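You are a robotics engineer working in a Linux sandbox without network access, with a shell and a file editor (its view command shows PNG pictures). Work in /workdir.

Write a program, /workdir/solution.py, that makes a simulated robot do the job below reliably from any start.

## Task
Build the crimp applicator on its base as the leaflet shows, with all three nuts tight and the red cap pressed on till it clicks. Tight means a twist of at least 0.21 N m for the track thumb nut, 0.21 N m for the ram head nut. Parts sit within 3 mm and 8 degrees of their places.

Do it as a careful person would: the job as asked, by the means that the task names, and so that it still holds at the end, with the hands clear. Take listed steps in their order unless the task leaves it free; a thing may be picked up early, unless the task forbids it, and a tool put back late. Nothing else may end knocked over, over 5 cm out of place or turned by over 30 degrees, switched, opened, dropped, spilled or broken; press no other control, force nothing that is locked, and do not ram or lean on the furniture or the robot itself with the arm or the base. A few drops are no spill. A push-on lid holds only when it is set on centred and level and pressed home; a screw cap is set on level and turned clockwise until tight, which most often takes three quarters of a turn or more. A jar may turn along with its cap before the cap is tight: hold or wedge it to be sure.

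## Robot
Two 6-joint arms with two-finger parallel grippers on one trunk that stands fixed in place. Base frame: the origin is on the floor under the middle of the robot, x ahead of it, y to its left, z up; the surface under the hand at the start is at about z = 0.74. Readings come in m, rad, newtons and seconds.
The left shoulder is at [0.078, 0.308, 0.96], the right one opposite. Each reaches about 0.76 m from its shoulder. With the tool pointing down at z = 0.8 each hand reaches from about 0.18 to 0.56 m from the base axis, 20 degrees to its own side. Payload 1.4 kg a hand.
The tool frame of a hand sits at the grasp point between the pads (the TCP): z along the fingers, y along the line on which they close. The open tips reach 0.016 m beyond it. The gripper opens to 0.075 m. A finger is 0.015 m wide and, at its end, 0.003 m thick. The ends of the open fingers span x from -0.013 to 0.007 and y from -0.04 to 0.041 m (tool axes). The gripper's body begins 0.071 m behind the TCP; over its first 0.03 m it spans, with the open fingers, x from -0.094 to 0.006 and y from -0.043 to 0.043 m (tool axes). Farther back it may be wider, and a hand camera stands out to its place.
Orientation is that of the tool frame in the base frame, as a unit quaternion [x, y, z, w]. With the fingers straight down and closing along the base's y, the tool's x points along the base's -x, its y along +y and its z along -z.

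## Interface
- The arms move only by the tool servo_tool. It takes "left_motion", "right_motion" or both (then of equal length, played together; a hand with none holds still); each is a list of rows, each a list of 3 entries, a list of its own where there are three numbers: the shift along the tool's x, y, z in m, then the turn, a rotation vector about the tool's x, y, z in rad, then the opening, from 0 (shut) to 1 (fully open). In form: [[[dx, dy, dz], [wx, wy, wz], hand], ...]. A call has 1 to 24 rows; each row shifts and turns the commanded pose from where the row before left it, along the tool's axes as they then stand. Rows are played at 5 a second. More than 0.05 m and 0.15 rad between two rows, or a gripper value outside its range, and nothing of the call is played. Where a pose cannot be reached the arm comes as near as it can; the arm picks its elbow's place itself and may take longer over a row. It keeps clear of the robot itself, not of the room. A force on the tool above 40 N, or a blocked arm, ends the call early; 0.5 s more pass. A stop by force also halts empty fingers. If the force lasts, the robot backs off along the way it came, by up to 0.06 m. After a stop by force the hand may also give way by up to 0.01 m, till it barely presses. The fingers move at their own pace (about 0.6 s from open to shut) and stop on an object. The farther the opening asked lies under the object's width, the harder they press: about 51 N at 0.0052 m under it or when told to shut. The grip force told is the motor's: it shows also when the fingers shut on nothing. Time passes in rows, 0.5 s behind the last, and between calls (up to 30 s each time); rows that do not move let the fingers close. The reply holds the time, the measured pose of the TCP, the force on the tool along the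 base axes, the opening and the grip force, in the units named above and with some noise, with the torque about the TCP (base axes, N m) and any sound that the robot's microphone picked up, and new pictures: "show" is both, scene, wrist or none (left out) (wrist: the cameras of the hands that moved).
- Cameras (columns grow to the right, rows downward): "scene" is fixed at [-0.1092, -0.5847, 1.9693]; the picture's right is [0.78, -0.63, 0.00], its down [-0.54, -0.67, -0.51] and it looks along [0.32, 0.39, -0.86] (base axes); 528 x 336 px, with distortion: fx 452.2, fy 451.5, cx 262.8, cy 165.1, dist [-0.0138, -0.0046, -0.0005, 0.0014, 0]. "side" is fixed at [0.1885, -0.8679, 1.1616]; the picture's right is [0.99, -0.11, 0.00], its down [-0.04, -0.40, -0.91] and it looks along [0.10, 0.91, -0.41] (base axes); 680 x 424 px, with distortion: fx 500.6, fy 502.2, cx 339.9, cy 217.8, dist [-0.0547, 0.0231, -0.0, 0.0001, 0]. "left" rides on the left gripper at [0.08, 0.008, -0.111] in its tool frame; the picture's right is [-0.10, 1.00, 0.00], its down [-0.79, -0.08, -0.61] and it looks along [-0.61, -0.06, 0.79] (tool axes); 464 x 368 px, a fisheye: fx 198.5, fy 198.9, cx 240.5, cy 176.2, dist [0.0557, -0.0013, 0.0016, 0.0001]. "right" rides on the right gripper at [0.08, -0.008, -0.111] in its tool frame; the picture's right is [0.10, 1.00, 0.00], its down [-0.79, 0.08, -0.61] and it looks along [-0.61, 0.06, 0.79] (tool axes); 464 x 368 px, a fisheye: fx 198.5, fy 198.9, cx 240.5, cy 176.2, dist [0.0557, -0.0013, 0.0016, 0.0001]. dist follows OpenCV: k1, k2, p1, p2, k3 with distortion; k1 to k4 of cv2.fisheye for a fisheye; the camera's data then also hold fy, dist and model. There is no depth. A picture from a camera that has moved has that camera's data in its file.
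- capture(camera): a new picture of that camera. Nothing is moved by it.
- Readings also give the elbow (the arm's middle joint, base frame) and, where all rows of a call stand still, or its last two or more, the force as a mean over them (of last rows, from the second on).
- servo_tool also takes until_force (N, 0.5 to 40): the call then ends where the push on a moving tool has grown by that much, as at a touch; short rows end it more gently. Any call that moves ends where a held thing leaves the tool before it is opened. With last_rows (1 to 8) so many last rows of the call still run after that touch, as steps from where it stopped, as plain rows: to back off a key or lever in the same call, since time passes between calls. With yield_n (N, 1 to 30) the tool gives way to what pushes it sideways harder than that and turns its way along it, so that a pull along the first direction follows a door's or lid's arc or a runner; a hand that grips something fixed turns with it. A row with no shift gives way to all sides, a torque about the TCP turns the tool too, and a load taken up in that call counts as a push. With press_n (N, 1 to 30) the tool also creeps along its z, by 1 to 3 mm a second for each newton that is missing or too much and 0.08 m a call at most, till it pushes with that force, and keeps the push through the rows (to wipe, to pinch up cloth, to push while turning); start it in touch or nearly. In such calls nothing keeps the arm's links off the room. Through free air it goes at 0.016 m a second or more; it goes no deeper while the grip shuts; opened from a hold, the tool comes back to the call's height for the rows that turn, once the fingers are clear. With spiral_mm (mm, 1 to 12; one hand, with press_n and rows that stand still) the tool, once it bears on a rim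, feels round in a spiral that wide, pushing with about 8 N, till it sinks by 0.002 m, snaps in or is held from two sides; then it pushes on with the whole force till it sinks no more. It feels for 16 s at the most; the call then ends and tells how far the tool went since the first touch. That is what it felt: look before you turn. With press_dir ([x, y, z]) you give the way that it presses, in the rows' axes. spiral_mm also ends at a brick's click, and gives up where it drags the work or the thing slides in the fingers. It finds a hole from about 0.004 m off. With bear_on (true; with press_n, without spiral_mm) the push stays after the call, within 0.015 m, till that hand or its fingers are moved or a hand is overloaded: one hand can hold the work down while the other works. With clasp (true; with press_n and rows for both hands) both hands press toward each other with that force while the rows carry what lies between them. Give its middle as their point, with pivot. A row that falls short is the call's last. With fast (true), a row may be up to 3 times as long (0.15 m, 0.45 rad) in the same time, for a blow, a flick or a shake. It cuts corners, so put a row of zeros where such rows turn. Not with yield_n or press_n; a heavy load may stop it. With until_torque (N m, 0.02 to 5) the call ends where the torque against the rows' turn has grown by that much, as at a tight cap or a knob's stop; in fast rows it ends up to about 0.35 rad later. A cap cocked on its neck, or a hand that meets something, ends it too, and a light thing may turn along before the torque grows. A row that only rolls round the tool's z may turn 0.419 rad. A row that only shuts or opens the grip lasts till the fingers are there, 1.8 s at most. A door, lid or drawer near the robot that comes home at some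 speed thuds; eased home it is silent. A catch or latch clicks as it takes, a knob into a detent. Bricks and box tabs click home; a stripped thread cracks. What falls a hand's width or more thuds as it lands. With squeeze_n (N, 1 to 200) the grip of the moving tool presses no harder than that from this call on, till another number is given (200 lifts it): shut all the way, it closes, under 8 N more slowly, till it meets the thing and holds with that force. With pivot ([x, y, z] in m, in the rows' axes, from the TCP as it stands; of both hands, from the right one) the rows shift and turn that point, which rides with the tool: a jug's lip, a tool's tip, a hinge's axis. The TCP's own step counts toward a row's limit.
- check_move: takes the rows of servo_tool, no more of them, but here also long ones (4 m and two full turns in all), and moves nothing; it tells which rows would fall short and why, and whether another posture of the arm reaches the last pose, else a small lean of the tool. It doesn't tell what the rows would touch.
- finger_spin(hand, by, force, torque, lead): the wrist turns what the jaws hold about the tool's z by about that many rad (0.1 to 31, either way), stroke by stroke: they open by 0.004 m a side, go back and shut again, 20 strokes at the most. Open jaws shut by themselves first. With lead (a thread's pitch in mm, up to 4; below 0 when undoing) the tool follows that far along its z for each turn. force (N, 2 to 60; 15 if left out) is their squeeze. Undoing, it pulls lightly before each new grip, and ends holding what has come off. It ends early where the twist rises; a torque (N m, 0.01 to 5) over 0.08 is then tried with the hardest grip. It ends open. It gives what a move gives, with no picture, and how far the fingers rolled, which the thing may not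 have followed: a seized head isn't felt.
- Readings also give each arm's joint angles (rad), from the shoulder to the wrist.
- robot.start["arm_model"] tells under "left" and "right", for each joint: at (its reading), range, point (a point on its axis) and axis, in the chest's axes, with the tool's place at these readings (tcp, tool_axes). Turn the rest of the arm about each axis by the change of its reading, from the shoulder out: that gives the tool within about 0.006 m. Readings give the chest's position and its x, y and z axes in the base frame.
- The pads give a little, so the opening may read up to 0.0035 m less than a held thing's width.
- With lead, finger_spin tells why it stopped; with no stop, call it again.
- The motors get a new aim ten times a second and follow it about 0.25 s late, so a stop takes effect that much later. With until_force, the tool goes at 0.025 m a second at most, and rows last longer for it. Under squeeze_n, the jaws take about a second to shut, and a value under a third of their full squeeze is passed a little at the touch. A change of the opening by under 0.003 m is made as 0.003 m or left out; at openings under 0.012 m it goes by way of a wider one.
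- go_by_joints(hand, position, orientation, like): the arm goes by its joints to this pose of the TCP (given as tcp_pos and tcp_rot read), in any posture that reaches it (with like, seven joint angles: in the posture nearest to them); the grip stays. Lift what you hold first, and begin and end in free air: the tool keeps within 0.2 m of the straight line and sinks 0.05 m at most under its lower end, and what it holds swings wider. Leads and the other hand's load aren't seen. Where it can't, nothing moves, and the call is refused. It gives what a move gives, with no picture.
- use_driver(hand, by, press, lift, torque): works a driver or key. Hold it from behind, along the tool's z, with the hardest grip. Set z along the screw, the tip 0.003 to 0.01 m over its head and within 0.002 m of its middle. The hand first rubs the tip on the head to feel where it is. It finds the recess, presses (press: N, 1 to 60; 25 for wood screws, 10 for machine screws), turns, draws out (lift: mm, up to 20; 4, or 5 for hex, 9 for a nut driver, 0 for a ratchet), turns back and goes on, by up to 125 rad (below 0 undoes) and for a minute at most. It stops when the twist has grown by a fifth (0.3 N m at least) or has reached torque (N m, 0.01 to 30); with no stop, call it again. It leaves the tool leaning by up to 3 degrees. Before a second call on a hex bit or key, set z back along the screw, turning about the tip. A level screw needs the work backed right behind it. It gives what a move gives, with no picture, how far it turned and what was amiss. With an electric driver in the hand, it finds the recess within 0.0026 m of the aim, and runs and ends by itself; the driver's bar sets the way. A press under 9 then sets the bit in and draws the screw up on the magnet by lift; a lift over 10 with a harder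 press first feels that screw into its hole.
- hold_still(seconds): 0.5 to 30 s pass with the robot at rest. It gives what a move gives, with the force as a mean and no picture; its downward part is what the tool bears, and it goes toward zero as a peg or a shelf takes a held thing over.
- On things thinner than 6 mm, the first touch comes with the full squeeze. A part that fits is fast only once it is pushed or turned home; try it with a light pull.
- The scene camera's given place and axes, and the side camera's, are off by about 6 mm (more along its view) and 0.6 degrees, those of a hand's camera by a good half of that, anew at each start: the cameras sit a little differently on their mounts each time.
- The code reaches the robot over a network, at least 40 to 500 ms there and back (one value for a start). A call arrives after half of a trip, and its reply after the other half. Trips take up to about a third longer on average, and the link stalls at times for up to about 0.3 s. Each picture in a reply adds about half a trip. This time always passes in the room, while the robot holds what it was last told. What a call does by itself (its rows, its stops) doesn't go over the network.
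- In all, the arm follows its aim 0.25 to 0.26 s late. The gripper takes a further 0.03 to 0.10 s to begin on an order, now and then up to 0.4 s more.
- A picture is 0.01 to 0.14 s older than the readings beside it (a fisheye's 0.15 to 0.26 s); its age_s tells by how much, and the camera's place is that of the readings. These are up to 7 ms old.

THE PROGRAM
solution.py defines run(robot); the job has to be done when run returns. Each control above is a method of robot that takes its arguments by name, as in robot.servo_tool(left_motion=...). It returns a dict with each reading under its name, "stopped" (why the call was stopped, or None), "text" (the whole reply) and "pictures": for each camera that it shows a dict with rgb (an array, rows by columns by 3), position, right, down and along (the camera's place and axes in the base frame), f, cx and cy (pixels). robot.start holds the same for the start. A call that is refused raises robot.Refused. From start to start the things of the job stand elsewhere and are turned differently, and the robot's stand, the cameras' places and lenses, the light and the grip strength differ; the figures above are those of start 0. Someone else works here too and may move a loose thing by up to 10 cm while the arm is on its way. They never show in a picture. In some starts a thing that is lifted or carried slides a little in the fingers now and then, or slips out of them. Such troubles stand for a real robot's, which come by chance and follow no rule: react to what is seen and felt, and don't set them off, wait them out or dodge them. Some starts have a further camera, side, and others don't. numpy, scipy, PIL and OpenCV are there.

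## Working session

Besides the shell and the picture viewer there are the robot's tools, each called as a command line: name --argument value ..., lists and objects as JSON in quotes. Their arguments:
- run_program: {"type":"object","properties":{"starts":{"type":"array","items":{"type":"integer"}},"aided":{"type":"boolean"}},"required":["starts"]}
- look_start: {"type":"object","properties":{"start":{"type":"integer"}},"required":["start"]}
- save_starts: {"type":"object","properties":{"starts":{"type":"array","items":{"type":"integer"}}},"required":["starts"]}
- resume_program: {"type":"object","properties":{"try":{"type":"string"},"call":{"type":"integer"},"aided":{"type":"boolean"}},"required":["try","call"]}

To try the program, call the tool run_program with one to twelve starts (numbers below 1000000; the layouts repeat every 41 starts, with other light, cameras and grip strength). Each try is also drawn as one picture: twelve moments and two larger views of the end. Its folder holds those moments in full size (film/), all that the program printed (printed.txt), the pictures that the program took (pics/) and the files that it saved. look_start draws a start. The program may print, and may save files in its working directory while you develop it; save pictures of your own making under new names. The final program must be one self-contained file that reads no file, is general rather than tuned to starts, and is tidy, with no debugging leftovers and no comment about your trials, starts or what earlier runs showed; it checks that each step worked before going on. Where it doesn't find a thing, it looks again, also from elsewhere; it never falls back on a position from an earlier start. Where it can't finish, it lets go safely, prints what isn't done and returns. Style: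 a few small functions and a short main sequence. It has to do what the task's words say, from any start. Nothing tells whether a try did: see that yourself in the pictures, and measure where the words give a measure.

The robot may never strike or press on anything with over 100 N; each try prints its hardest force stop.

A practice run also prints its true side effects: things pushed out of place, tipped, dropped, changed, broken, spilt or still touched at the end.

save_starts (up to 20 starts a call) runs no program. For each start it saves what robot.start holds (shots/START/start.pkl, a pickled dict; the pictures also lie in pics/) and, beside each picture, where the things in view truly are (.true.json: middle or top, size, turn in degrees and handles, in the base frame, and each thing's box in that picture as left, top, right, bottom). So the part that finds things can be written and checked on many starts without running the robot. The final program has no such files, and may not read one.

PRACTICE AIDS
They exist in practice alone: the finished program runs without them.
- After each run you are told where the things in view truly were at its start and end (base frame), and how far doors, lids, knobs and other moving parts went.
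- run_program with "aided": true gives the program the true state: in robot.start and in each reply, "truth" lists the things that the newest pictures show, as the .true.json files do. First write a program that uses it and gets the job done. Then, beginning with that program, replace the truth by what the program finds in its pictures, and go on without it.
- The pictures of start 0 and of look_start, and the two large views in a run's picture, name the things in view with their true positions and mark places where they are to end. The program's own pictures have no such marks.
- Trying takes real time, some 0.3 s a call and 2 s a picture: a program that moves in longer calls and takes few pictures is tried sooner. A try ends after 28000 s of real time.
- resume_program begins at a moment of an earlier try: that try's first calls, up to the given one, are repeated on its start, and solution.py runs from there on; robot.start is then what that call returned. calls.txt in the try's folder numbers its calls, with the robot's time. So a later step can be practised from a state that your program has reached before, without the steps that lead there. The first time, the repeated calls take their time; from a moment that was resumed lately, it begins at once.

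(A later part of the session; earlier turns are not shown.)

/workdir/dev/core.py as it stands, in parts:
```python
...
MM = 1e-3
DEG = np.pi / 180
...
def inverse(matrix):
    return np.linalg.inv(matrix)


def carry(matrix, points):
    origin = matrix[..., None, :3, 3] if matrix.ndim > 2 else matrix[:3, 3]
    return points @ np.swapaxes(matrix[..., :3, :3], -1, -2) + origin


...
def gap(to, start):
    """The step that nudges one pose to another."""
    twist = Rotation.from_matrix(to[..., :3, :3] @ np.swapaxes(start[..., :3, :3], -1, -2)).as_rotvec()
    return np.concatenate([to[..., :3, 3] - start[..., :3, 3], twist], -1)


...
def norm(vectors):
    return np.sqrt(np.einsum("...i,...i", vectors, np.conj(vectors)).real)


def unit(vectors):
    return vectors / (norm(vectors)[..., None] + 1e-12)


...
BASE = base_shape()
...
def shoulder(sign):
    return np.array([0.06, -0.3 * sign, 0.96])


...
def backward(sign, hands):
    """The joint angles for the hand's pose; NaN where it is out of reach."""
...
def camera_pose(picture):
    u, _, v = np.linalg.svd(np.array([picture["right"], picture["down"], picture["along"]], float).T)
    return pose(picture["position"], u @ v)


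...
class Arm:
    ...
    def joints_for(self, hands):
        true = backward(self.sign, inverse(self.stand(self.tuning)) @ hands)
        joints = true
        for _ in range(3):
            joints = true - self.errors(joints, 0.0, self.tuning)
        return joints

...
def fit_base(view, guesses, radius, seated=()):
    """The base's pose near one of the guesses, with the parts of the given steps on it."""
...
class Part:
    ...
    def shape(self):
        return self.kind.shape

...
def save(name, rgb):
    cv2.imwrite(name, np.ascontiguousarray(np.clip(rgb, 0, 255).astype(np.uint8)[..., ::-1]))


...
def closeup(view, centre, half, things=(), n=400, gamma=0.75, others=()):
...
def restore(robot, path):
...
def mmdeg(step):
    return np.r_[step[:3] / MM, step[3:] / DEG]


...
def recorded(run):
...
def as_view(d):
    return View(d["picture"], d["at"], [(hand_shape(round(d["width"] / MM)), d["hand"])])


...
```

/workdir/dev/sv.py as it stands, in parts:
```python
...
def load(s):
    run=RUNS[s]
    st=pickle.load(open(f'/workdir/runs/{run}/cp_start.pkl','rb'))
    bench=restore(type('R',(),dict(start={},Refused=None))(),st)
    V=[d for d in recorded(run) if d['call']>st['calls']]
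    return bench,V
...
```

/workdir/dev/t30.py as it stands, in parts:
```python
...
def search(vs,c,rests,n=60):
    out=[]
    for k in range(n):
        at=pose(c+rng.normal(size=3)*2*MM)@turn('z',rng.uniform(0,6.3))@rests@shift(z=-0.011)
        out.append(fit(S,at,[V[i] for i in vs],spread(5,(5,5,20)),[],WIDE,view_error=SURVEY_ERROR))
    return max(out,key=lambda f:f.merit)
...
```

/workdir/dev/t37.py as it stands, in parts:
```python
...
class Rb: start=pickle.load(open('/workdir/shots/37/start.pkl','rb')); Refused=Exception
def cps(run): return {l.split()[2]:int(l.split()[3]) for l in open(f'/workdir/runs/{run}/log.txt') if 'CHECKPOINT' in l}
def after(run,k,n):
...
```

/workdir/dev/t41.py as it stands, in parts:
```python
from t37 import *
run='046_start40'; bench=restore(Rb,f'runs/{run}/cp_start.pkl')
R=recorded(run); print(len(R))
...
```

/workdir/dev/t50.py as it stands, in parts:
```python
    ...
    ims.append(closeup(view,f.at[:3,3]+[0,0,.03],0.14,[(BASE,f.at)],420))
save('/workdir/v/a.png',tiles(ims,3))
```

```bash
cd /workdir; tail -22 runs/047_start34/log.txt | cut -c1-190; echo; grep -n "STEP 3" -A60 runs/047_start71/log.txt | head -66 | cut -c1-230; grep -n "def backward" -A32 src/a_geometry.py src/c_hand.py | cut -d- -f3- | cut -c1-170
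```

```text
 177   choices 20 [(1.75, 0.53, 0.85, 'L', 0), (1.66, 0.52, 0.84, 'L', 0), (1.64, 0.52, 0.84, 'L', 0), (1.63, 0.58, 0.86, 'f', 1)]
 177   examined pivot bush 0.53 like 0.85 170 moved 0.8 True TRUTH d [-12.5  18.6  -1. ] tilt 0/0
 179 plan pivot bush share 0.0 lean 0 4.2 [('left', 0, 0, 157.5, 0, [0.61, 0.16, 0.76], [0.0, 0.0, 1.0])]
 182   hover 0.63 like 0.88 85 [-0.35 -0.79 -0.41 -0.02 -0.02 -0.01]
 183    reach [ 2.66  0.96  0.59 -0.11  0.08 -0.02] [-3.5  0.5  0.1]
 183    reach [ 1.1   0.55  0.94 -0.11  0.11 -0.16] [-0.8  0.1  0.3]
 184   shut [ 1.26  0.5   1.07 -0.11  0.14 -0.16] width 23.8 of 24.6
 185   held 0.53 like 0.82 59 [ 1.5  -0.11  0.23 -0.04  0.26  0.03]
 187   lifted [-2.52  0.68 32.13 -0.02  0.58 -0.02] [-0.4  0.  -1.1] w 23.8
 189   base 0.39 816 [ 2.68 -0.86 -1.03  0.04  0.22  0.  ]
 189   held 0.63 like 0.84 58 [-0.09 -0.    0.02 -0.1  -0.13  0.04]
 189   TRUE error [-0.76  1.07  1.49]
 191   base first 0.16 781 [ 1.42 -0.95  0.5  -0.64 -0.16  0.2 ]
 192   base 0.29 757 [ 6.46 -1.32  0.25 -0.24 -0.18  0.22]
 192   held 0.52 like 0.81 58 [ 0.05  0.    0.03  0.02 -0.3  -0.01]
 192   TRUE error [-0.3   0.16  1.49]
 194   peck aim [ 0.01 -0.05  0.  ] got [-1.54  0.48  0.01] h -1.4 F [-0.6  0.   6.7]
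 197   peck aim [ 0.4  -0.23  0.  ] got [-0.67 -0.1  -0.11] h -1.0 F [0.  0.  5.4]
 199   peck aim [ 0.8  -0.33  0.  ] got [-6.18  0.77  0.01] h -2.3 F [ 2.  -0.2  7. ]
 200   base first 0.13 777 [-0.14 -0.07  0.43 -0.03  0.36  0.21]
 200   base 0.16 756 [ 4.43  0.9   0.99 -0.26  0.76 -0.04]
 200   depth by camera 2.3

76: 270 STEP 3 feed lever attempt 0
77- 279   choices 24 [(1.25, 0.48, 0.8, 'f', 32), (1.04, 0.37, 0.67, 'f', 26), (0.75, 0.31, 0.38, 'f', 12), (0.74, 0.28, 0.44, 'f', 26)]
78- 279   examined feed lever 0.48 like 0.80 196 moved 2.7 False TRUTH d [ 12.3 -12.4  -1.9] tilt 32/33
79- 280 plan feed lever share 0.3 lean 10 22.4 [('left', 0, 0, 165.0, 0, [0.42, -0.02, 0.74], [0.0, 0.0, 1.0]), ('right', 2, 3, -45.0, 0, [0.62, -0.01, 0.77], [0.2, 0.0, 1.0])]
80- 281 plan feed lever share 0.3 lean 13 16.5 [('left', 0, 0, 165.0, 0, [0.42, -0.03, 0.74], [0.0, 0.0, 1.0]), ('left', 0, 3, 127.5, 0, [0.62, -0.01, 0.77], [0.2, 0.0, 1.0])]
81- 282 plan feed lever share 0.3 lean 16 13.6 [('left', 0, 0, 165.0, 0, [0.42, -0.02, 0.74], [0.0, 0.0, 1.0]), ('left', 4, 0, 22.5, 0, [0.62, -0.01, 0.77], [0.3, 0.0, 1.0])]
82- 289   hover 0.64 like 0.80 116 [ 0.09  0.55 -1.87  1.72  0.18  0.34]
83- 291    reach [-2.46  0.72 -1.96  0.03 -0.63 -0.1 ] [0.  1.3 0.7]
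84- 291    reach [-1.79  0.66 -1.6  -0.04 -0.44  0.1 ] [-0.6  0.4  2.5]
85- 292    reach [-1.73  0.7  -1.49 -0.03 -0.41  0.06] [-2.4  0.5  1.5]
86- 292   shut [-1.52  0.71 -1.43 -0.1  -0.33 -0.03] width 19.4 of 20.0
87- 294   held 0.44 like 0.73 96 [ 0.35 -0.58 -0.08 -0.06  0.16  0.49]
88- 296   lifted [-4.19  0.41 30.44 -0.21  1.11  0.19] [ 3.9  1.2 -2.1] w 19.4
89- 300   slid? 0.42/0.75 0.44/0.77 [-0.28 -0.09  0.47 -0.94 -0.59  0.25]
90- 300   held 0.42 like 0.75 96 [ 0.   -0.03 -0.04 -0.04 -0.27 -0.15]
91- 302   set down [-2.54  2.33 -2.27  0.55  0.85  0.17] [ 1.2 -0.7  4.4]
92- 309   choices 6 [(2.0, 0.73, 0.89, 'L', 0), (1.8, 0.73, 0.89, 'f', 0), (1.76, 0.59, 0.79, 'L', 0), (1.58, 0.6, 0.79, 'f', 0)]
93- 309   examined feed lever 0.73 like 0.89 231 moved 2.4 True TRUTH d [-1.  -9.8 -0.4] tilt 0/0
94- 310 plan feed lever share 0.0 lean 10 20.6 [('left', 0, 1, 0.0, 0, [0.42, -0.02, 0.74], [0.0, 0.0, 1.0]), ('right', 2, 3, -45.0, 0, [0.62, -0.01, 0.77], [0.2, 0.0, 1.0])]
95- 311 plan feed lever share 0.0 lean 13 14.7 [('right', 0, 1, -180.0, 0, [0.43, -0.09, 0.74], [0.0, 0.0, 1.0]), ('left', 0, 3, 127.5, 0, [0.62, -0.01, 0.77], [0.2, 0.0, 1.0])]
96- 311 plan feed lever share 0.0 lean 16 8.3 [('left', 4, 0, 22.5, 0, [0.62, -0.01, 0.77], [0.3, 0.0, 1.0])]
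97- 316   hover 0.77 like 0.91 92 [-1.12 -0.37 -0.4  -0.01 -0.04 -0.18]
98- 317    reach [-0.29  0.71 -1.36 -0.04 -0.01 -0.02] [ 0.7 -2.8  3.5]
99- 318   shut [ 0.14 -0.02 -1.2   0.28  0.28  0.05] width 19.8 of 20.0
100- 320   held 0.72 like 0.88 74 [ 2.27 -0.13  0.68 -0.02 -0.09 -0.24]
101- 321   lifted [ 0.05 -1.21 29.73 -0.34  0.18  0.01] [ 1.4 -0.7 -1.8] w 19.8
102- 329   base 0.49 362 [ 2.28  0.44  1.25 -0.02 -0.    0.2 ]
103- 329   held 0.68 like 0.76 74 [ 0.18  0.03 -0.28  0.01  1.32 -0.04]
104- 329   TRUE error [-0.07  0.55  0.07]
105- 331   base 0.43 324 [ 0.56 -1.68  1.03 -0.24  0.02 -0.1 ]
106- 332   held 0.66 like 0.75 75 [ 0.04 -0.   -0.14 -0.09  0.58  0.1 ]
107- 332   TRUE error [ 0.51  0.51 -0.21]
108- 334   peck aim [-0.09 -0.05  0.05] got [-1.09  1.29 -0.27] h -7.5 F [-0.9  1.1  2.1]
109- 336   lower [-1.15  1.36 -0.5 ] h 11.2 F [-1.7  1.   5.3]
110- 338   lower [-1.27  0.83 -0.58] h 11.1 F [-2.4  1.3  4.2]
111- 340   base 0.42 349 [-1.2  -0.01 -1.19  0.18  0.06 -0.03]
112- 340   held 0.7 like 0.87 79 [-0.07 -0.04  0.15 -0.09 -0.75  0.01]
113- 340   TRUE error [ 0.25  0.53 -0.29]
114- 340   depth by camera 7.1
115- 342   lower [-1.39  0.54 -0.52] h 10.9 F [-3.9  3.3  6.2]
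116- 345   lower [-1.4   0.91 -0.4 ] h 10.5 F [-1.8  2.3  8.3]
117- 349   lower [-1.88  0.84 -0.47] h 8.5 F [-4.   3.5 11.3]
118- 351   base 0.41 344 [-2.03  0.29 -3.16  0.36  0.1   0.  ]
119- 351   held 0.69 like 0.85 79 [ 0.03  0.02 -0.02 -0.02  0.13  0.03]
120- 351   TRUE error [0.42 0.48 0.17]
121- 351   depth by camera 7.6
122- 355   base 0.46 352 [-0.26 -0.97  0.84 -0.03  0.06 -0.03]
123- 355   held 0.69 like 0.78 76 [-0.04  0.01  0.06  0.11 -0.13 -0.04]
124- 355   TRUE error [ 0.67 -0.13 -0.11]
125- 358   peck aim [0.01 0.01 0.1 ] got [ 0.13  0.81 -0.22] h -7.9 F [-3.4  1.   3.1]
126- 360   lower [-0.51  0.1  -0.48] h 11.5 F [-2.5  0.5  3.7]
127- 362   lower [-0.44 -0.12 -0.43] h 11.1 F [-0.9  1.4  4.9]
128- 363   base 0.41 348 [-1.15 -0.21 -1.14  0.23  0.01 -0.02]
129- 363   held 0.7 like 0.85 79 [ 0.02 -0.   -0.   -0.08 -0.1   0.06]
130- 363   TRUE error [ 0.35  0.43 -0.31]
131- 363   depth by camera 7.1
132- 366   lower [-0.49 -0.06 -0.51] h 11.0 F [-1.   1.5  6.3]
133- 369   lower [-0.79  0.09 -0.5 ] h 10.1 F [-3.8  2.2  7.3]
134- 373   lower [-1.27  0.01 -0.53] h 9.2 F [-2.6  3.  11.5]
135- 375   base 0.43 345 [-2.34  0.1  -2.92  0.38  0.1  -0.08]
136- 375   held 0.7 like 0.85 79 [-0.03  0.01 -0.   -0.03 -0.21  0.  ]
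--
157: 398 STEP 3 feed lever attempt 1
158- 402   held 0.66 like 0.81 79 [-0.09 -0.05  0.11  0.14 -0.39 -0.02]
159- 404   set down [ 3.02 -0.96  0.23 -0.09 -0.63 -0.16] [-0.4 -0.2  0.8]
160- 410   choices 6 [(2.1, 0.76, 0.91, 'L', 0), (1.88, 0.76, 0.91, 'f', 0), (1.85, 0.75, 0.91, 'L', 0), (1.79, 0.6, 0.81, 'L', 0)]
src/c_hand.py:69:def backward(sign, hands):
    """The joint angles for the hand's pose; NaN where it is out of reach."""
    wrist = hands @ inverse(WRIST_TO_TCP)
    x, y, z = np.moveaxis(wrist[..., :3, 3] - shoulder(sign), -1, 0)
    swing = np.arctan2(y, x)
    axes = turn("z", -swing) @ wrist
    slope = np.arctan2(axes[..., 0, 2], axes[..., 2, 2]) % (2 * np.pi)
    out, up = np.hypot(x, y) - SHOULDER_OFFSET - WRIST * np.sin(slope), z - WRIST * np.cos(slope)
    with np.errstate(invalid="ignore"):
        bend = np.arccos((out ** 2 + up ** 2 - UPPER_ARM ** 2 - FOREARM ** 2) / (2 * UPPER_ARM * FOREARM))
    lift = np.arctan2(out, up) - np.arctan2(FOREARM * np.sin(bend), UPPER_ARM + FOREARM * np.cos(bend))
    return np.stack([swing, lift, bend + ELBOW_BEND, slope - lift - bend - ELBOW_BEND,
                     np.arcsin(np.clip(-axes[..., 1, 2], -1, 1)), np.arctan2(axes[..., 1, 0], axes[..., 1, 1])], -1)


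def joint_room(joints):
    """How far the joints are from their ends, in rad; negative where the posture can't be had."""
    return np.nan_to_num(np.minimum(joints - JOINT_LOW, JOINT_HIGH - joints).min(-1), nan=-1)


def jacobian(sign, joints):
    return gap(forward(sign, joints + 1e-6 * np.eye(6)), forward(sign, joints)).T / 1e-6


def weight_levers(sign, joints):
    """Roughly the torques that the arm's own weight puts on its joints, in N m."""
    _, lift, elbow, pitch, yaw, _ = np.moveaxis(joints, -1, 0)
    slope = lift + elbow + pitch
    on_wrist = (0.65 + 0.6 * np.cos(yaw)) * np.sin(slope)
    on_elbow = on_wrist + 5.0 * np.sin(lift + elbow - ELBOW_BEND)
    on_yaw = 0.6 * np.sin(yaw) * np.cos(slope)
    return np.stack([0 * lift, on_elbow + 8.2 * np.sin(lift), on_elbow, on_wrist, on_yaw, 0 * lift], -1)
```

```bash
cd /workdir; cat src/i_planning.py
```

```text
# ---------------------------------------------------------------- choosing grasps, and where to set a part down between them

TILTS = np.arange(48) * 7.5 * DEG
# Where on the pads a part is pinched: x and the way up from the tip, in mm, and the cost.
PAD_SPOTS = ((0.5, 1.5, 1.6), (0.5, 3.5, 0.5), (0, 6, 0), (3.7, 2, 2.6))
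BACK_OFF = np.array([0, 8, 18, 32]) * MM
TAKING_SLACK, LEAVING_SLACK = 10 * MM, 5 * MM
REGRASP_COST, LEAN_COST, SLOP_COST, BLIND_COST = 4.0, 0.7, 1.5, 6.0


@lru_cache(None)
def grasps(kind):
    """The hand's poses on a part, their widths and costs; grasps that differ only in tilt follow each other."""
    hands, widths, costs = [], [], []
    for point, axis, width, own in kind.pinches:
        sides = [0] if len(kind.alike) > 1 and kind is not LEVER else [0, np.pi]
        for side, (x, depth, cost) in itertools.product(sides, PAD_SPOTS):
            frame = pose(np.array(point) * MM) @ turn("z", side + {"x": np.pi / 2, "y": 0}[axis]) @ FINGERS_DOWN
            poses = frame @ turn("y", TILTS) @ shift(-x * MM, 0, depth * MM - FINGER_TIP)
            cuts = clearance(hand_with_camera(round(width) + 8), poses, [(kind.shape, np.eye(4))]) < 2.4 * MM
            hands.append(poses)
            widths.append(np.full(len(poses), width * MM))
            costs.append(np.where(cuts, np.inf, cost + own))
    return np.vstack(hands), np.concatenate(widths), np.concatenate(costs)


def posture_costs(arm, hands, lift):
    """How awkward it is for the arm to hold its hand like this, and higher by the lift; inf where it can't."""
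    room = np.minimum(joint_room(arm.joints_for(hands)), joint_room(arm.joints_for(raised(hands, lift))) + 0.02)
    lean = np.arccos(np.clip(-hands[:, 2, 2], -1, 1))
    return np.where(room > 0.04, 0.1 / np.maximum(room, 0.04) + (lean / (35 * DEG)) ** 2, np.inf)


def blindness(hands, things):
    """How much the things hide from the camera what is between the fingers, there and a little way back."""
    targets = np.array([(8, y, 2) for y in (-9, 0, 9)] * 2) * MM
    eyes = CAMERA - np.repeat([0, BACK_OFF[-1]], 3)[:, None] * UP
    eyes, targets = (carry(hands, points).reshape(-1, 3) for points in (eyes, targets))
    return hidden(eyes, targets, placed_planes(things)).reshape(-1, 6).mean(1)


def squeeze_costs(hands, width, floor, things, lift):
    """How cramped it is for the hand to come and go there; inf where it does not fit."""
    shape = hand_with_camera(round(width / MM))
    costs = np.where(clearance(shape, hands, floor[1:], 4 * MM) > 0.7 * MM, 0.0, np.inf)
    beside = np.full(len(hands), 9 * MM)
    for moved in [hands @ shift(z=-way) for way in BACK_OFF] + [raised(hands, lift * share) for share in (0.3, 1)]:
        some = np.flatnonzero(np.isfinite(costs) & (beside > -1.5 * MM))
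        beside[some] = np.minimum(beside[some], clearance(shape, moved[some], things, 9 * MM))
    costs = np.where(beside > -1.5 * MM, costs + ((9 * MM - beside) / (4 * MM)) ** 2.5, np.inf)
    costs[np.isfinite(costs)] += BLIND_COST * blindness(hands[np.isfinite(costs)], things)
    return costs


def above(level, kind, at, slack):
    """For each grasp and each of the part's like poses: whether the hand points down and stays over the level."""
    holds, widths, own = grasps(kind)
    hands = at @ kind.alike @ holds[:, None]
    fine = np.isfinite(own)[:, None] & (hands[..., 2, 2] < -0.2)
    for width in np.unique(widths):
        some = fine & (widths == width)[:, None]
        heights = hands[some][:, 2, :3] @ hand_with_camera(round((width + slack) / MM)).vertices.T
        fine[some] = heights.min(1) + hands[some][:, 2, 3] > level + 0.7 * MM
    return fine


class Station:
    """A pose of a part, and what it costs each arm to hold it there by each grasp in each of its like poses."""

    def __init__(self, bench, kind, at, things, slack, lift, fine=None):
        self.bench, self.kind, self.at, self.things, self.slack, self.lift = bench, kind, at, things, slack, lift
        self.rows = np.argwhere(above(TABLE_Z, kind, at, slack) if fine is None else fine)
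        self.hands = at @ kind.alike[self.rows[:, 1]] @ grasps(kind)[0][self.rows[:, 0]]
        self.postures = np.array([posture_costs(arm, self.hands, lift) for arm in bench.arms])
        self.squeezes, self.checked = np.zeros(len(self.rows)), np.zeros(len(grasps(kind)[0]), bool)
        self.update()

    def update(self):
        self.costs = np.full((2, len(self.checked), len(self.kind.alike)), np.inf, np.float32)
        self.costs[:, self.rows[:, 0], self.rows[:, 1]] = self.postures + self.squeezes
        self.least = self.costs.min(2)

    def check(self, grasp):
        """Adds what the things round about cost to this grasp and its neighbours in tilt. Tells if that was news."""
        if self.checked[grasp]:
            return False
        family = np.arange(len(self.checked)) // 12 == grasp // 12
        some = family[self.rows[:, 0]] & np.isfinite(self.postures).any(0)
        width = grasps(self.kind)[1][grasp] + self.slack
        self.squeezes[some] = squeeze_costs(self.hands[some], width, self.bench.floor(), self.things, self.lift)
        self.checked |= family
        self.update()
        return True

    def best(self):
        """The least cost of holding the part here, with the arm and the grasp that have it."""
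        while True:
            costs = self.least + grasps(self.kind)[2]
            arm, grasp = np.unravel_index(costs.argmin(), costs.shape)
            if np.isinf(costs.min()) or not self.check(grasp):
                return costs.min(), arm, grasp

    def hand(self, arm, grasp):
        return self.at @ self.kind.alike[self.costs[arm, grasp].argmin()] @ grasps(self.kind)[0][grasp]


def free_spots(bench, part):
    """Level places with room round them: the best in the middle, on the left and on the right."""
    front = bench.first_base[0, 3] - 0.21
    spots = np.array([(x, y, TABLE_Z) for x in np.arange(front + 0.05, 0.5, 0.015) for y in np.arange(-0.42, 0.43, 0.015)])
    size = norm(np.ptp(part.shape.bounds, axis=0)) / 2
    level = np.ones(len(spots), bool)
    for board, at in bench.floor()[1:]:
        outside = (np.abs(carry(inverse(at), spots)[:, :2]) - board.bounds[1, :2]).max(1)
        spots[outside < 0, 2] += BOARD_TOP * MM
        level &= np.abs(outside) > size + 12 * MM
    probes = np.vstack([carry(at, shape.probes) for shape, at in bench.things(part)[1:]])
    room = cKDTree(probes[probes[:, 2] < TABLE_Z + 0.08, :2]).query(spots[:, :2])[0] - size
    spots, room = spots[level & (room > 12 * MM)], room[level & (room > 12 * MM)]
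    wishes = [(0.33, 0.0), (0.38, 0.23), (0.38, -0.23), (0.46, 0.33), (0.46, -0.33)]
    best = {(0.4 * norm(spots[:, :2] - wish) - np.minimum(room, 0.06)).argmin() for wish in wishes if len(spots)}
    return spots[sorted(best)]


def stopovers(bench, part):
    """The poses in which the part may be set down."""
    kind, things, stations = part.kind, bench.things(part), []
    for rest in kind.rests:
        level = abs(rest[2, 2]) > 0.9
        if kind.is_round and not level and part.at[2, 2] > 0.7:
            continue
        yaws = ROUND[:1] if kind.is_round and level else ROUND[:12] if level and kind.alike is HALVES else ROUND
        fine = above(0, kind, kind.resting(np.zeros(3), rest), TAKING_SLACK)
        for spot, yaw in itertools.product(free_spots(bench, part), yaws):
            stations.append(Station(bench, kind, kind.resting(spot, yaw @ rest), things, TAKING_SLACK, 30 * MM, fine))
    return stations


@dataclass
class Move:
    """An arm takes a part by the hold and brings it to its seat with a spin, or else to a stopover."""
    arm: Arm
    hold: np.ndarray
    width: float
    spin: np.ndarray = None
    stopover: np.ndarray = None


def cheapest_chain(stations, own, direct):
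    """The cheapest legs from the first station to the second, and their cost.

    A leg is (from, to, arm, grasp on taking, grasp on leaving). The two grasps differ where the part is let go
    of while it leans a little, to settle by itself.
    """
    least, slop = np.array([station.least for station in stations]), stations[0].kind.slop
    numbers, slops = np.arange(len(own)), np.arange(-slop, slop + 1)
    neighbours = numbers - numbers % len(TILTS) + (numbers + slops[:, None]) % len(TILTS)
    leavings = least[..., neighbours] + SLOP_COST * np.abs(slops)[:, None] + REGRASP_COST
    leavings[1] = np.where(slops[:, None] == 0, least[1][:, None], np.inf)
    to_go, legs, best_leavings = np.full(len(stations), np.inf), {}, leavings.min(2)
    to_go[1] = 0
    for first in [False] * 3 * (len(stations) > 2) + [True]:
        arrivals = best_leavings + to_go[:, None, None]
        arrivals[:1 + (first and not direct)] = np.inf
        totals = least + arrivals.min(0) + own
        for start in np.flatnonzero((totals.min((1, 2)) < to_go - 1e-6) & ((np.arange(len(stations)) == 0) == first)):
            arm, grasp = divmod(totals[start].argmin(), len(own))
            end = arrivals[:, arm, grasp].argmin()
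            legs[start] = start, end, arm, grasp, neighbours[leavings[end, arm, :, grasp].argmin(), grasp]
            to_go[start] = totals[start, arm, grasp]
    chain = [legs[0]] if 0 in legs else []
    while chain and chain[-1][1] != 1:
        chain.append(legs[chain[-1][1]])
    return chain, to_go[0]


def first_station(bench, part, things):
    """The station where the part lies. One that leans too much for the fingers is taken as if it leaned less."""
    middle, twist, options = pose(part.centre), gap(levelled(bench, part.kind, part.at), part.at)[3:], []
    for share in (0,) if part.level else (0, 0.3, 0.6, 0.9):
        at = nudged(middle, share * np.r_[0, 0, 1.5 * MM, twist]) @ inverse(middle) @ part.at
        station = Station(bench, part.kind, at, things, TAKING_SLACK, bench.lift(part))
        options.append((station.best()[0] + 12 * share, share, station))
    return min(options, key=lambda option: option[0])[1:]


def checked_chain(bench, part, stations, own, direct):
    """The cheapest chain whose grasps have room; stopovers are added to the stations when they may pay."""
    while True:
        chain, cost = cheapest_chain(stations, own, direct)
        if any([stations[start].check(taking) | stations[end].check(leaving) for start, end, _, taking, leaving in chain]):
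            continue
        if len(stations) > 2 or cost < REGRASP_COST + 3 or not (more := stopovers(bench, part)):
            return chain, cost
        stations += more


def plan(bench, part, step, whim=0):
    """The first move of the best way to get the part to its place; the more whim, the likelier another way."""
    kind, things = part.kind, bench.things(part)
    _, widths, own = grasps(kind)
    own = own + whim * np.repeat(bench.dice.uniform(size=len(own) // 4), 4)
    part.at = kind.squared(part.at @ kind.alike[(part.at @ kind.alike)[:, 2, 2].round(3).argmax()])
    share, first = first_station(bench, part, things)
    stations, seat, best = [first, None], raised(bench.base @ step.seat, 2 * MM), (np.inf, None)
    for angle, lean in zip(step.leans, step.leanings):
        if best[0] > angle * LEAN_COST + 3:
            stations[1] = Station(bench, kind, seat @ lean, things, LEAVING_SLACK, step.descent)
            chain, cost = checked_chain(bench, part, stations, own, not share)
            if cost + angle * LEAN_COST < best[0]:
                note("plan", kind.name, "share %.1f lean %d" % (share, angle), "%.1f" % cost, [(bench.arms[a].side, g // 192, g // 48 % 4, (g % 48 * 7.5 + 180) % 360 - 180, h - g, stations[e].at[:3, 3].round(2).tolist(), stations[e].at[2, :3].round(1).tolist()) for _, e, a, g, h in np.array(chain).tolist()])
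                _, end, arm, taking, leaving = chain[0]
                hold = inverse(part.at) @ first.hand(arm, taking)
                move, there = Move(bench.arms[arm], hold, widths[taking]), stations[end].hand(arm, leaving) @ inverse(hold)
                if end == 1:
                    move.spin = inverse(seat) @ there
                else:
                    move.stopover = raised(there, kind.lowest(stations[end].at) - kind.lowest(there))
                best = cost + angle * LEAN_COST, move
    if best[1] is None:
        raise Trouble(f"no grasp takes the {kind.name} to its place")
    return best[1]


def handiest(bench, arm, poses, slack, lift):
    """The number of the pose to which the arm can best bring the part as it holds it, or None."""
    hands = poses @ inverse(arm.load.in_hand)
    costs = posture_costs(arm, hands, lift)
    costs[carry(hands, hand_with_camera(round((arm.width + slack) / MM)).vertices)[..., 2].min(1) < TABLE_Z - MM] = np.inf
    some = np.argsort(costs)[:min(np.isfinite(costs).sum(), 60)]
    costs = costs[some] + squeeze_costs(hands[some], arm.width + slack, bench.floor()[:1], bench.things(), lift)
    return some[costs.argmin()] if np.isfinite(costs).any() else None
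```

```bash
cd /workdir; python - <<'E'
import glob,re,numpy as np
np.set_printoptions(precision=2,suppress=True,linewidth=200)
ram={}
for f in sorted(glob.glob('runs/04[0-9]_*/log.txt')+glob.glob('runs/03[5-9]_*/log.txt')):
    cur=None;seq=[]
    for l in open(f):
        m=re.search(r'STEP (\d+) (.*) attempt (\d+)',l)
        if m: cur=(int(m[1]),m[2]); seq=[]
        if not cur: continue
        m=re.search(r' ram ([\d.]+) (\d+) \[(.*)\]',l)
        if m and int(m[2])>45 and float(m[1])>.35:
            v=np.array(m[3].split(),float); ram.setdefault(f,[]).append((cur[0],v[0]+v[4]*1.745,v[1]-v[3]*1.745,v[5]))
        if 'nut' in cur[1]:
            m=re.search(r'peck aim.*got \[(.*)\] h (\S+)',l)
            if m: seq.append('h'+m[2])
            m=re.search(r'camera (\S+)',l)
            if m: seq[-1]+='/d'+m[1]
            if re.search(r'\d screw ',l) and seq: print(f[5:-8],cur[0],' '.join(seq[-5:])); seq=[]
for f,v in ram.items():
    v=np.array(v); print(f[5:-8],' '.join('%d:%s'%(k,v[v[:,0]==k,1:3].mean(0).round(1)) for k in np.unique(v[:,0])))
E
sed -n 1,66p src/c_hand.py | grep -n "JOINT\|ELBOW\|UPPER"
```

```text
038_start37 11 h-5.8/d5.0
038_start37 12 h-0.4 h-0.4 h-0.6 h-5.8/d5.4
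038_start37 19 h0.3 h-3.4/d2.1 h-3.8/d3.3
038_start4 11 h1.3 h1.5 h-4.1/d3.6
038_start4 12 h-4.6/d3.3
039_start17 11 h-0.4 h-5.5/d4.5
039_start17 12 h-5.4/d4.2
040_start17 11 h-5.5/d4.0
040_start17 12 h-5.6/d3.8
044_start51 11 h-6.0/d4.5
044_start51 12 h1.5 h1.3 h1.3 h-4.1
044_start51 19 h-2.6/d-0.9 h-2.7/d-0.7 h-6.5
044_start58 11 h-5.6/d4.7
044_start58 12 h-0.6 h-0.6 h-0.8 h-5.7
044_start58 19 h-1.2/d-0.1 h-0.9 h-5.8
045_start26 11 h-6.4/d5.8
045_start26 12 h-6.9/d5.9
045_start9 11 h1.0 h-4.6
045_start9 12 h0.0 h0.1 h-0.2 h0.1 h-5.8
045_start9 19 h-1.7/d-0.5 h-1.8/d-0.4 h-1.4/d-0.5 h-6.5
046_start15 11 h-2.2/d0.1 h-1.8/d0.0 h-7.3
046_start15 12 h-5.6/d4.4
046_start15 19 h-4.4/d3.6
046_start32 11 h-6.3/d5.9
046_start32 12 h-7.1/d6.0
046_start32 19 h0.3 h0.5 h-4.1
046_start74 11 h-0.9 h-0.6 h-1.0 h-0.6 h-6.0
046_start74 12 h-6.7/d4.5
046_start74 19 h-1.4/d0.2 h-1.0 h-0.7 h-5.6
047_start18 11 h-1.4/d-0.0 h-6.8
047_start18 12 h-5.4/d4.4
047_start18 19 h-4.7/d3.4
047_start2 11 h-5.7/d5.0
047_start2 12 h-5.8/d4.7
047_start2 19 h0.9 h-3.5
047_start25 11 h-2.0/d-0.1 h-2.0/d0.3 h-7.2
047_start25 12 h-5.5/d4.1
047_start25 19 h-2.4/d0.4 h-1.8/d0.4 h-2.5/d0.4 h-2.0/d0.5 h-2.4/d0.7
047_start27 11 h-4.9/d4.3
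047_start27 12 h-5.2/d4.7
047_start27 19 h-0.9 h-0.7 h-0.9 h-0.6 h-5.1
047_start67 11 h-6.4/d5.7
047_start67 12 h-6.6/d5.6
047_start67 19 h-4.4/d3.9
038_start37 14:[ 0.2 -0.4] 15:[-0.8  0.1] 16:[-1.5 -0. ] 19:[-0.1 -0.2]
038_start4 14:[-0.2  0. ] 15:[-1.   0.1] 16:[-0.3 -0.1]
040_start17 14:[-0.3  0.1] 15:[-0.9 -0.5] 16:[-1.4 -0.1]
044_start51 14:[-1.5  0.4] 15:[-1.   0.2] 16:[-2.   0.4] 19:[0.  0.2]
044_start58 14:[-0.5 -0.1] 15:[-0.9 -0.5] 16:[-1.2  0. ] 19:[ 0.2 -0.5]
045_start26 14:[-0.9 -0.2] 15:[-0.7 -0.2] 16:[-1.3 -0.1]
045_start9 14:[-1.1 -0.1] 15:[-0.9 -0. ] 16:[-1.7 -0.1] 17:[-1.  -0.2] 19:[ 0.1 -0.1]
046_start15 14:[-1.  0.] 15:[-1.1 -0. ] 16:[-1.8 -0.7] 17:[-1.5 -0.4] 19:[-0.7  0. ]
046_start32 14:[-1.1 -0.2] 15:[-0.8 -0.1] 16:[-1.5 -0.6] 19:[-1.1 -0.3]
046_start74 14:[-0.3 -0.1] 15:[-0.5 -0.4] 16:[-1.7  0.1] 19:[-0.7 -0.1]
047_start18 14:[-0.3 -0.1] 15:[-0.8 -0.6] 16:[-1.6 -0.5] 19:[-0.8 -0.4]
047_start2 14:[-0.4 -0.5] 15:[-1.1 -0.3] 16:[-1.9 -0.2]
047_start25 14:[-0.3 -0.2] 15:[-0.9 -0.2] 16:[-1.7 -0.1] 19:[-1.1  0. ]
047_start27 14:[0.1 0.2] 15:[-0.9 -0.4] 16:[-1.2 -0. ]
047_start67 14:[-0.1 -0.1] 15:[-1.  -0.3] 16:[-1.6  0. ] 19:[-1.   0.1]
10:UPPER_ARM, FOREARM, WRIST, ELBOW_BEND, SHOULDER_OFFSET = 0.264, 0.2522, 0.074, 0.2402, 0.02
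12:JOINT_LOW = np.array([-1.6, -1.0, 0.42, -1.48, -1.48, -2.0])
13:JOINT_HIGH = np.array([1.6, 1.9, 2.9, 1.48, 1.48, 2.0])
56:    slopes = np.stack([lift, lift + elbow - ELBOW_BEND, lift + elbow + pitch], -1)
57:    lengths = (UPPER_ARM, FOREARM, WRIST)
66:    return upper, upper @ shift(z=UPPER_ARM) @ turn("y", joints[2] - ELBOW_BEND)
```

```bash
cd /workdir; tail -5 runs/047_start34/calls.txt | cut -c1-300; cd dev; cat > t51.py <<'E'
from t37 import *
run='047_start34'; bench=restore(Rb,f'runs/{run}/cp_start.pkl'.replace('runs','/workdir/runs')); arm=bench.arms[0]
R=recorded(run)[-4:]
for d in R: print(d['call'],arm.joints_for(d['hand']),d['hand'][:3,3],d['hand'][:3,2],d['hand'][:3,0])
ims=[closeup(as_view(d),carry(bench.base,np.array([.036,.07,.04])),0.13,[(BASE,bench.base)],400) for d in R[-3:]]
save('/workdir/v/a.png',np.hstack(ims))
E
OMP_NUM_THREADS=1 python t51.py; cat ../src/g_bench.py
```

```text
99 231.9 s servo_tool
100 235.2 s servo_tool
101 238.3 s servo_tool
102 241.4 s servo_tool
103 242.2 s servo_tool
94 [0.03 1.09 1.02 0.56 0.03 0.03] [0.61 0.33 0.76] [ 0.38  0.01 -0.92] [-0.92  0.   -0.38]
97 [-0.26  1.13  0.59  0.97  0.11  0.21] [0.6  0.16 0.85] [ 0.33 -0.18 -0.93] [-0.82  0.44 -0.38]
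99 [-0.26  1.25  0.53  0.94  0.12  0.21] [0.61 0.16 0.81] [ 0.31 -0.18 -0.93] [-0.82  0.44 -0.36]
103 [-0.27  1.29  0.45  0.98  0.12  0.21] [0.61 0.16 0.81] [ 0.31 -0.18 -0.93] [-0.83  0.44 -0.35]


# ---------------------------------------------------------------- what is known of the bench

@dataclass(eq=False)
class Part:
    kind: Kind
    at: np.ndarray              # where it lies loose, or lay last
    merit: float = 0.0          # how well the pictures showed it there; 0 while its place is not known
    level: bool = True          # whether it lies in one of its ways, and does not lean on something
    rivals: tuple = ()          # merits and poses of the other ways in which a survey could read it there
    sure: bool = False          # whether the last close look left no doubt about it
    in_hand: np.ndarray = None  # where it is in the hand that holds it
    as_taken: np.ndarray = None  # where it was taken to be when the fingers shut

    @property
    def shape(self):
        return self.kind.shape

    @property
    def centre(self):
        return self.kind.centre(self.at)


class Bench:
    def __init__(self, arms, base):
        self.arms, self.base, self.first_base = arms, base, base
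        self.boards = [base @ LEFT_PLACE, base @ RIGHT_PLACE]
        self.loose = [Part(step.kind, self.boards[step.kind not in LEFT_KINDS]) for step in STEPS]
        self.seated, self.misses, self.dice = [], [], np.random.default_rng(0)
        self.stale = True  # whether things have to be looked for afresh
        self.turns = 0.0   # how far the nut that was set on last has been turned

    def floor(self):
        return [(TABLE, shift(z=TABLE_Z)), (LEFT_BOARD, self.boards[0]), (RIGHT_BOARD, self.boards[1])]

    def applicator(self, without=None):
        return [(BASE, self.base)] + [(step.kind.shape, self.base @ step.seat) for step in self.seated if step is not without]

    def lying(self, without=()):
        """The loose parts whose places are known."""
        return [(part.shape, part.at) for part in self.loose if part.merit and part not in without]

    def things(self, without=None):
        """Everything that stands on the table and the boards."""
        fixed = [(TRUNK, np.eye(4)), (LEAFLET, self.first_base), (NEIGHBOURS, self.first_base), (HOLDERS, self.boards[1])]
        return fixed + self.applicator(without) + self.lying([without])

    def other(self, arm):
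        return self.arms[arm is self.arms[0]]

    def obstacles(self, arm):
        return self.floor() + self.things() + self.other(arm).zones()

    def at_home(self, kind, at):
        return kind in HOMES and norm(kind.centre(at) - kind.centre(self.boards[1] @ HOMES[kind])) < 6 * MM

    def lift(self, part):
        """How far the part has to be raised to be clear of what it lies in or on."""
        pins = [(step.entry + 4) * MM + TABLE_Z - part.at[2, 3] for step in STEPS
                if step.kind is part.kind and norm((self.base @ step.seat - part.at)[:2, 3]) < 6 * MM]
        return max([part.kind.lift * MM if self.at_home(part.kind, part.at) else 30 * MM] + pins)

    def times_missed(self, kind, at):
        """How often a close look has not borne out a part of this kind there."""
        return sum(other is kind and norm(centre - kind.centre(at)) < 12 * MM for other, centre in self.misses)

    def call_on(self, arm):
        """Gets the other arm out of this one's way."""
        park(self.other(arm), self.obstacles(self.other(arm)))

    def see_base(self, view):
        """The base's pose as this view has it."""
        found = fit(BASE, self.base, [view], spread(2, 0.5), self.applicator()[1:], MEDIUM, view_error=spread(0.02, 0.01))
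        if found.support < 0.35:
            note("  base first", round(found.support, 2), found.count, mmdeg(gap(found.at, self.base)))
            again = best_fit(BASE, self.base, [view], np.diag(spread(3, 0.5)), self.applicator()[1:], 8, spread(0.02, 0.01))
            found = max(found, again, key=lambda found: found.support)
        note("  base", round(found.support, 2), found.count, mmdeg(gap(found.at, self.base)))
        if found.support < 0.24:
            show(view, BASE, found.at)
            raise Surprise("the base is not where it was")
        return found.at

    def find_base(self, arm):
        self.call_on(arm)
        found = on_table(search_base(arm, self.obstacles(arm), self.seated, [self.base])[1].at)
        if np.abs(gap(found, self.base) / spread(3, 1)).max() > 1:
            note("base moved", mmdeg(gap(found, self.base)))
            self.base = found
```

View /workdir/v/a.png

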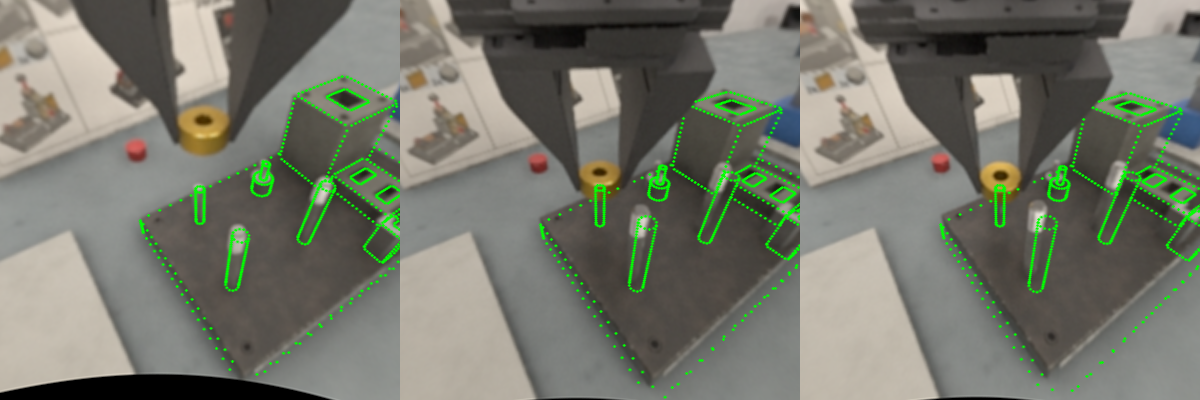

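```bash
cd /workdir/dev; cat > t51.py <<'E'
from t37 import *
run='047_start34'; bench=restore(Rb,f'runs/{run}/cp_start.pkl'.replace('runs','/workdir/runs')); arm=bench.arms[0]
print(arm.tuning[:18].reshape(3,6)/DEG, mmdeg(arm.tuning[18:24]), mmdeg(arm.tuning[24:]))
R=recorded(run)
for d in R[-5:]:
    told=camera_pose(d['picture']); q=backward(arm.sign,told@inverse(arm.told_mount)); v=as_view(d)
    f=fit_base(v,[bench.base],22)
    print(d['call'],q,mmdeg(gap(d['at'],told)),'base',round(f.support,2),mmdeg(gap(f.at,bench.base)),d['picture'].get('age_s'))
print([np.round(backward(arm.sign,camera_pose(d['picture'])@inverse(arm.told_mount))[2],2) for d in R[:24] if d['side']=='left'])
E
OMP_NUM_THREADS=1 python t51.py; grep misses -A1 ../runs/047_start34/log.txt | cut -c1-200; python -c "
import pickle; s=pickle.load(open('/workdir/shots/37/start.pkl','rb')); print([(j['range']) for j in s['arm_model']['left']['joints']] if 'joints' in s['arm_model']['left'] else s['arm_model']['left'])"
```

```text
[[ 1.3   0.49 -0.72  4.57 -1.49  1.52]
 [ 0.    0.04 -0.1   0.84  0.81 -0.  ]
 [ 0.13 -0.03 -0.01 -0.01  0.04  0.04]] [ 0.23  0.58 -5.23 -0.68 -0.54  0.07] [-0.13 -0.68 -4.13 -0.51 -0.42  0.17]
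89 [0.03 1.   1.09 0.59 0.03 0.03] [-12.58  13.63   4.79   1.65   3.91   0.78] base 0.37 [-0.46 -1.18 -2.07 -0.45  0.14 -0.23] 0.227
94 [0.03 1.09 1.02 0.56 0.03 0.03] [-12.6   13.77   4.5    1.71   3.91   0.85] base 0.33 [-0.75 -1.49 -2.9  -0.86  0.2  -0.11] 0.221
97 [-0.27  1.13  0.6   0.97  0.12  0.21] [-8.57 18.69  6.    2.82  2.75  0.91] base 0.39 [ 2.8  -0.94 -1.12  0.01  0.16  0.01] 0.215
99 [-0.26  1.24  0.54  0.94  0.12  0.22] [-8.75 16.91  6.    2.78  2.74  0.65] base 0.34 [ 6.81 -2.04  0.11  0.1  -0.04  0.02] 0.226
103 [-0.26  1.28  0.47  0.97  0.12  0.21] [-8.67 16.68  5.85  2.79  2.79  0.55] base 0.35 [10.35 -4.06 -1.65  0.19  0.33 -0.19] 0.208
[np.float64(1.6), np.float64(1.22), np.float64(0.62), np.float64(1.22), np.float64(0.59), np.float64(1.31), np.float64(1.59), np.float64(2.14), np.float64(0.7), np.float64(0.96), np.float64(1.6), np.float64(1.6), np.float64(1.65), np.float64(1.2)]
  87 misses [0.66 0.96 0.97 0.28 1.01 0.86 0.99 0.71 0.05 0.88 1.12 0.73 0.2  0.19 0.45 0.44 0.06 0.59 0.17 0.31 0.33]
  87 CHECKPOINT start 49
{'at': [0.77807, 0.32358, 0.0, 1.31772, 1.49732, 1.57533, 0.77388], 'range': [[-2.58309, 3.01942], [-1.53589, 2.05949], [0.0, 0.0], [0.03491, 3.05433], [-1.53589, 1.53589], [0.03491, 3.10669], [-2.05949, 2.05949]], 'point': [[0.06, 0.3, -0.0409], [0.0742, 0.2859, 0.0], [0.0742, 0.2859, 0.0], [0.134, 0.227, 0.2503], [0.3111, 0.0525, 0.2929], [0.3394, 0.0247, 0.219], [0.3115, 0.0524, 0.1836]], 'axis': [[0.0, 0.0, -1.0], [0.7019, 0.7123, 0.0], [0.0, 0.0, 0.0], [0.7019, 0.7123, 0.0], [0.7019, 0.7123, 0.0], [0.7123, -0.7019, 0.0029], [-0.0052, -0.0012, 1.0]], 'slides': [False, False, False, False, False, False, False], 'tcp': [0.2682, 0.0528, 0.0523], 'tool_axes': [[-1.0, 0.0042, -0.0052], [0.0042, 1.0, 0.0012], [0.0052, 0.0012, -1.0]]}
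```

```bash
cd /workdir/dev; cat > t52.py <<'E'
from t37 import *
import sys
for run in sys.argv[1:]:
    bench=restore(Rb,f'/workdir/runs/{run}/cp_start.pkl'); out=[]
    for d in recorded(run):
        arm=bench.arms[d['side']=='right']; q=backward(arm.sign,camera_pose(d['picture'])@inverse(arm.told_mount))
        if q[2]>0.8 or norm(d['at'][:3,3]-bench.base[:3,3])>0.3 or d['call']<50: continue
        f=fit_base(as_view(d),[bench.base],22); e=gap(f.at,bench.base)
        rad=unit((d['hand'][:3,3]-shoulder(arm.sign))*[1,1,0])
        if f.support>0.28: out.append((q[2],e[:3]@rad/MM,d['call']))
        if len(out)>24: break
    print(run,' '.join('%.2f:%.1f(%d)'%o for o in sorted(out)))
E
OMP_NUM_THREADS=1 python t52.py 047_start71 047_start18 046_start32 &  OMP_NUM_THREADS=1 python t52.py 047_start2 047_start25 044_start58 044_start51; wait
```

```text
047_start71 0.45:1.8(191) 0.50:1.3(193) 0.51:1.3(282) 0.51:0.6(271) 0.51:1.6(145) 0.52:0.5(258) 0.54:-1.7(187) 0.54:-1.6(183) 0.56:0.2(208) 0.56:0.6(256) 0.58:-1.1(284) 0.59:0.0(223) 0.60:-0.8(228) 0.61:-0.9(213) 0.61:-2.2(279) 0.62:-2.0(205) 0.63:-1.0(198) 0.63:-2.3(268) 0.63:-2.1(235) 0.65:-2.2(220) 0.70:0.5(97) 0.72:-0.3(154) 0.73:0.6(148) 0.79:0.0(99) 0.79:0.3(85)
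047_start18 0.53:-0.8(400) 0.56:1.5(661) 0.60:0.5(208) 0.63:-1.0(114) 0.64:-0.8(250) 0.64:-0.3(407) 0.67:0.5(225) 0.67:0.1(203) 0.68:-1.0(103) 0.71:-0.4(201) 0.75:-0.8(384) 0.75:-0.8(503) 0.76:-1.1(229) 0.76:-0.5(566) 0.77:-0.5(227) 0.79:-0.5(256)
046_start32 0.45:1.0(153) 0.46:0.6(146) 0.49:0.7(98) 0.51:1.3(170) 0.53:0.6(366) 0.54:0.0(148) 0.54:0.6(214) 0.55:0.3(445) 0.59:-0.7(395) 0.60:0.0(447) 0.61:0.8(100) 0.62:0.2(537) 0.63:0.7(176) 0.63:0.9(372) 0.66:0.9(517) 0.70:0.5(564) 0.73:0.9(220) 0.74:-0.5(430) 0.77:0.7(106) 0.77:0.1(638) 0.79:1.1(233) 0.79:0.6(452) 0.80:-0.1(74)
047_start2 0.34:-0.2(451) 0.44:0.5(101) 0.50:0.5(258) 0.52:0.2(447) 0.54:0.0(260) 0.55:-0.0(99) 0.58:0.0(335) 0.64:0.2(623) 0.66:-0.3(467) 0.66:-0.1(432) 0.67:-0.1(425) 0.69:0.2(264) 0.70:0.6(629) 0.72:-0.2(469) 0.73:0.2(107) 0.80:0.1(167)
047_start25 0.60:-0.1(206) 0.60:1.3(180) 0.64:0.6(361) 0.66:-0.4(349) 0.67:-0.5(343) 0.70:-0.1(574) 0.71:-0.3(525) 0.73:-0.7(150) 0.74:0.5(238) 0.74:-0.4(320) 0.76:-0.2(328) 0.76:-4.8(504)
044_start58 0.44:6.1(100) 0.53:4.2(106) 0.57:2.9(98) 0.59:2.8(108) 0.61:2.7(114) 0.67:1.0(480) 0.68:0.5(431) 0.73:1.0(235) 0.75:0.2(466) 0.79:0.1(305) 0.80:0.1(401)
044_start51 0.50:0.2(193) 0.53:-0.5(219) 0.54:0.9(377) 0.55:0.2(206) 0.55:-0.5(195) 0.56:-1.0(208) 0.58:-0.4(401) 0.60:-1.8(216) 0.60:-1.9(227) 0.61:-2.7(203) 0.61:-0.3(230) 0.63:-0.4(244) 0.64:0.1(345) 0.65:0.4(293) 0.66:-0.2(425) 0.66:-1.3(276) 0.67:-0.5(407) 0.68:-1.2(335) 0.69:-0.3(250) 0.69:-2.0(328) 0.69:-0.3(383) 0.71:-1.4(124) 0.76:-1.4(147) 0.76:-1.2(145) 0.80:-1.0(274)
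```

```bash
cd /workdir/dev; ls ../runs/047_start34/film | tr '\n' ' '; cat > t51.py <<'E'
from t37 import *
run='047_start34'; bench=restore(Rb,f'/workdir/runs/{run}/cp_start.pkl'); arm=bench.arms[0]
R=recorded(run); ims=[]
for d in R[-2:]:
    v=as_view(d); f=fit_base(v,[bench.base],22)
    ims.append(closeup(v,carry(bench.base,np.array([.0,.03,.04])),0.11,[(BASE,f.at)],500))
from PIL import Image
im=np.array(Image.open(f'/workdir/runs/{run}/film.png').convert('RGB')); print(im.shape)
big=im[-480:]
top=np.hstack(ims); W=max(top.shape[1],big.shape[1])
pad=lambda a:np.pad(a,((0,0),(0,W-a.shape[1]),(0,0)))
save('/workdir/v/a.png',np.vstack([pad(top),pad(big)]))
E
OMP_NUM_THREADS=1 python t51.py
```

```text
00_0s.png 01_18s.png 02_37s.png 03_50s.png 04_76s.png 05_92s.png 06_117s.png 07_132s.png 08_155s.png 09_174s.png 10_223s.png 11_242s.png (1000, 1280, 3)
```

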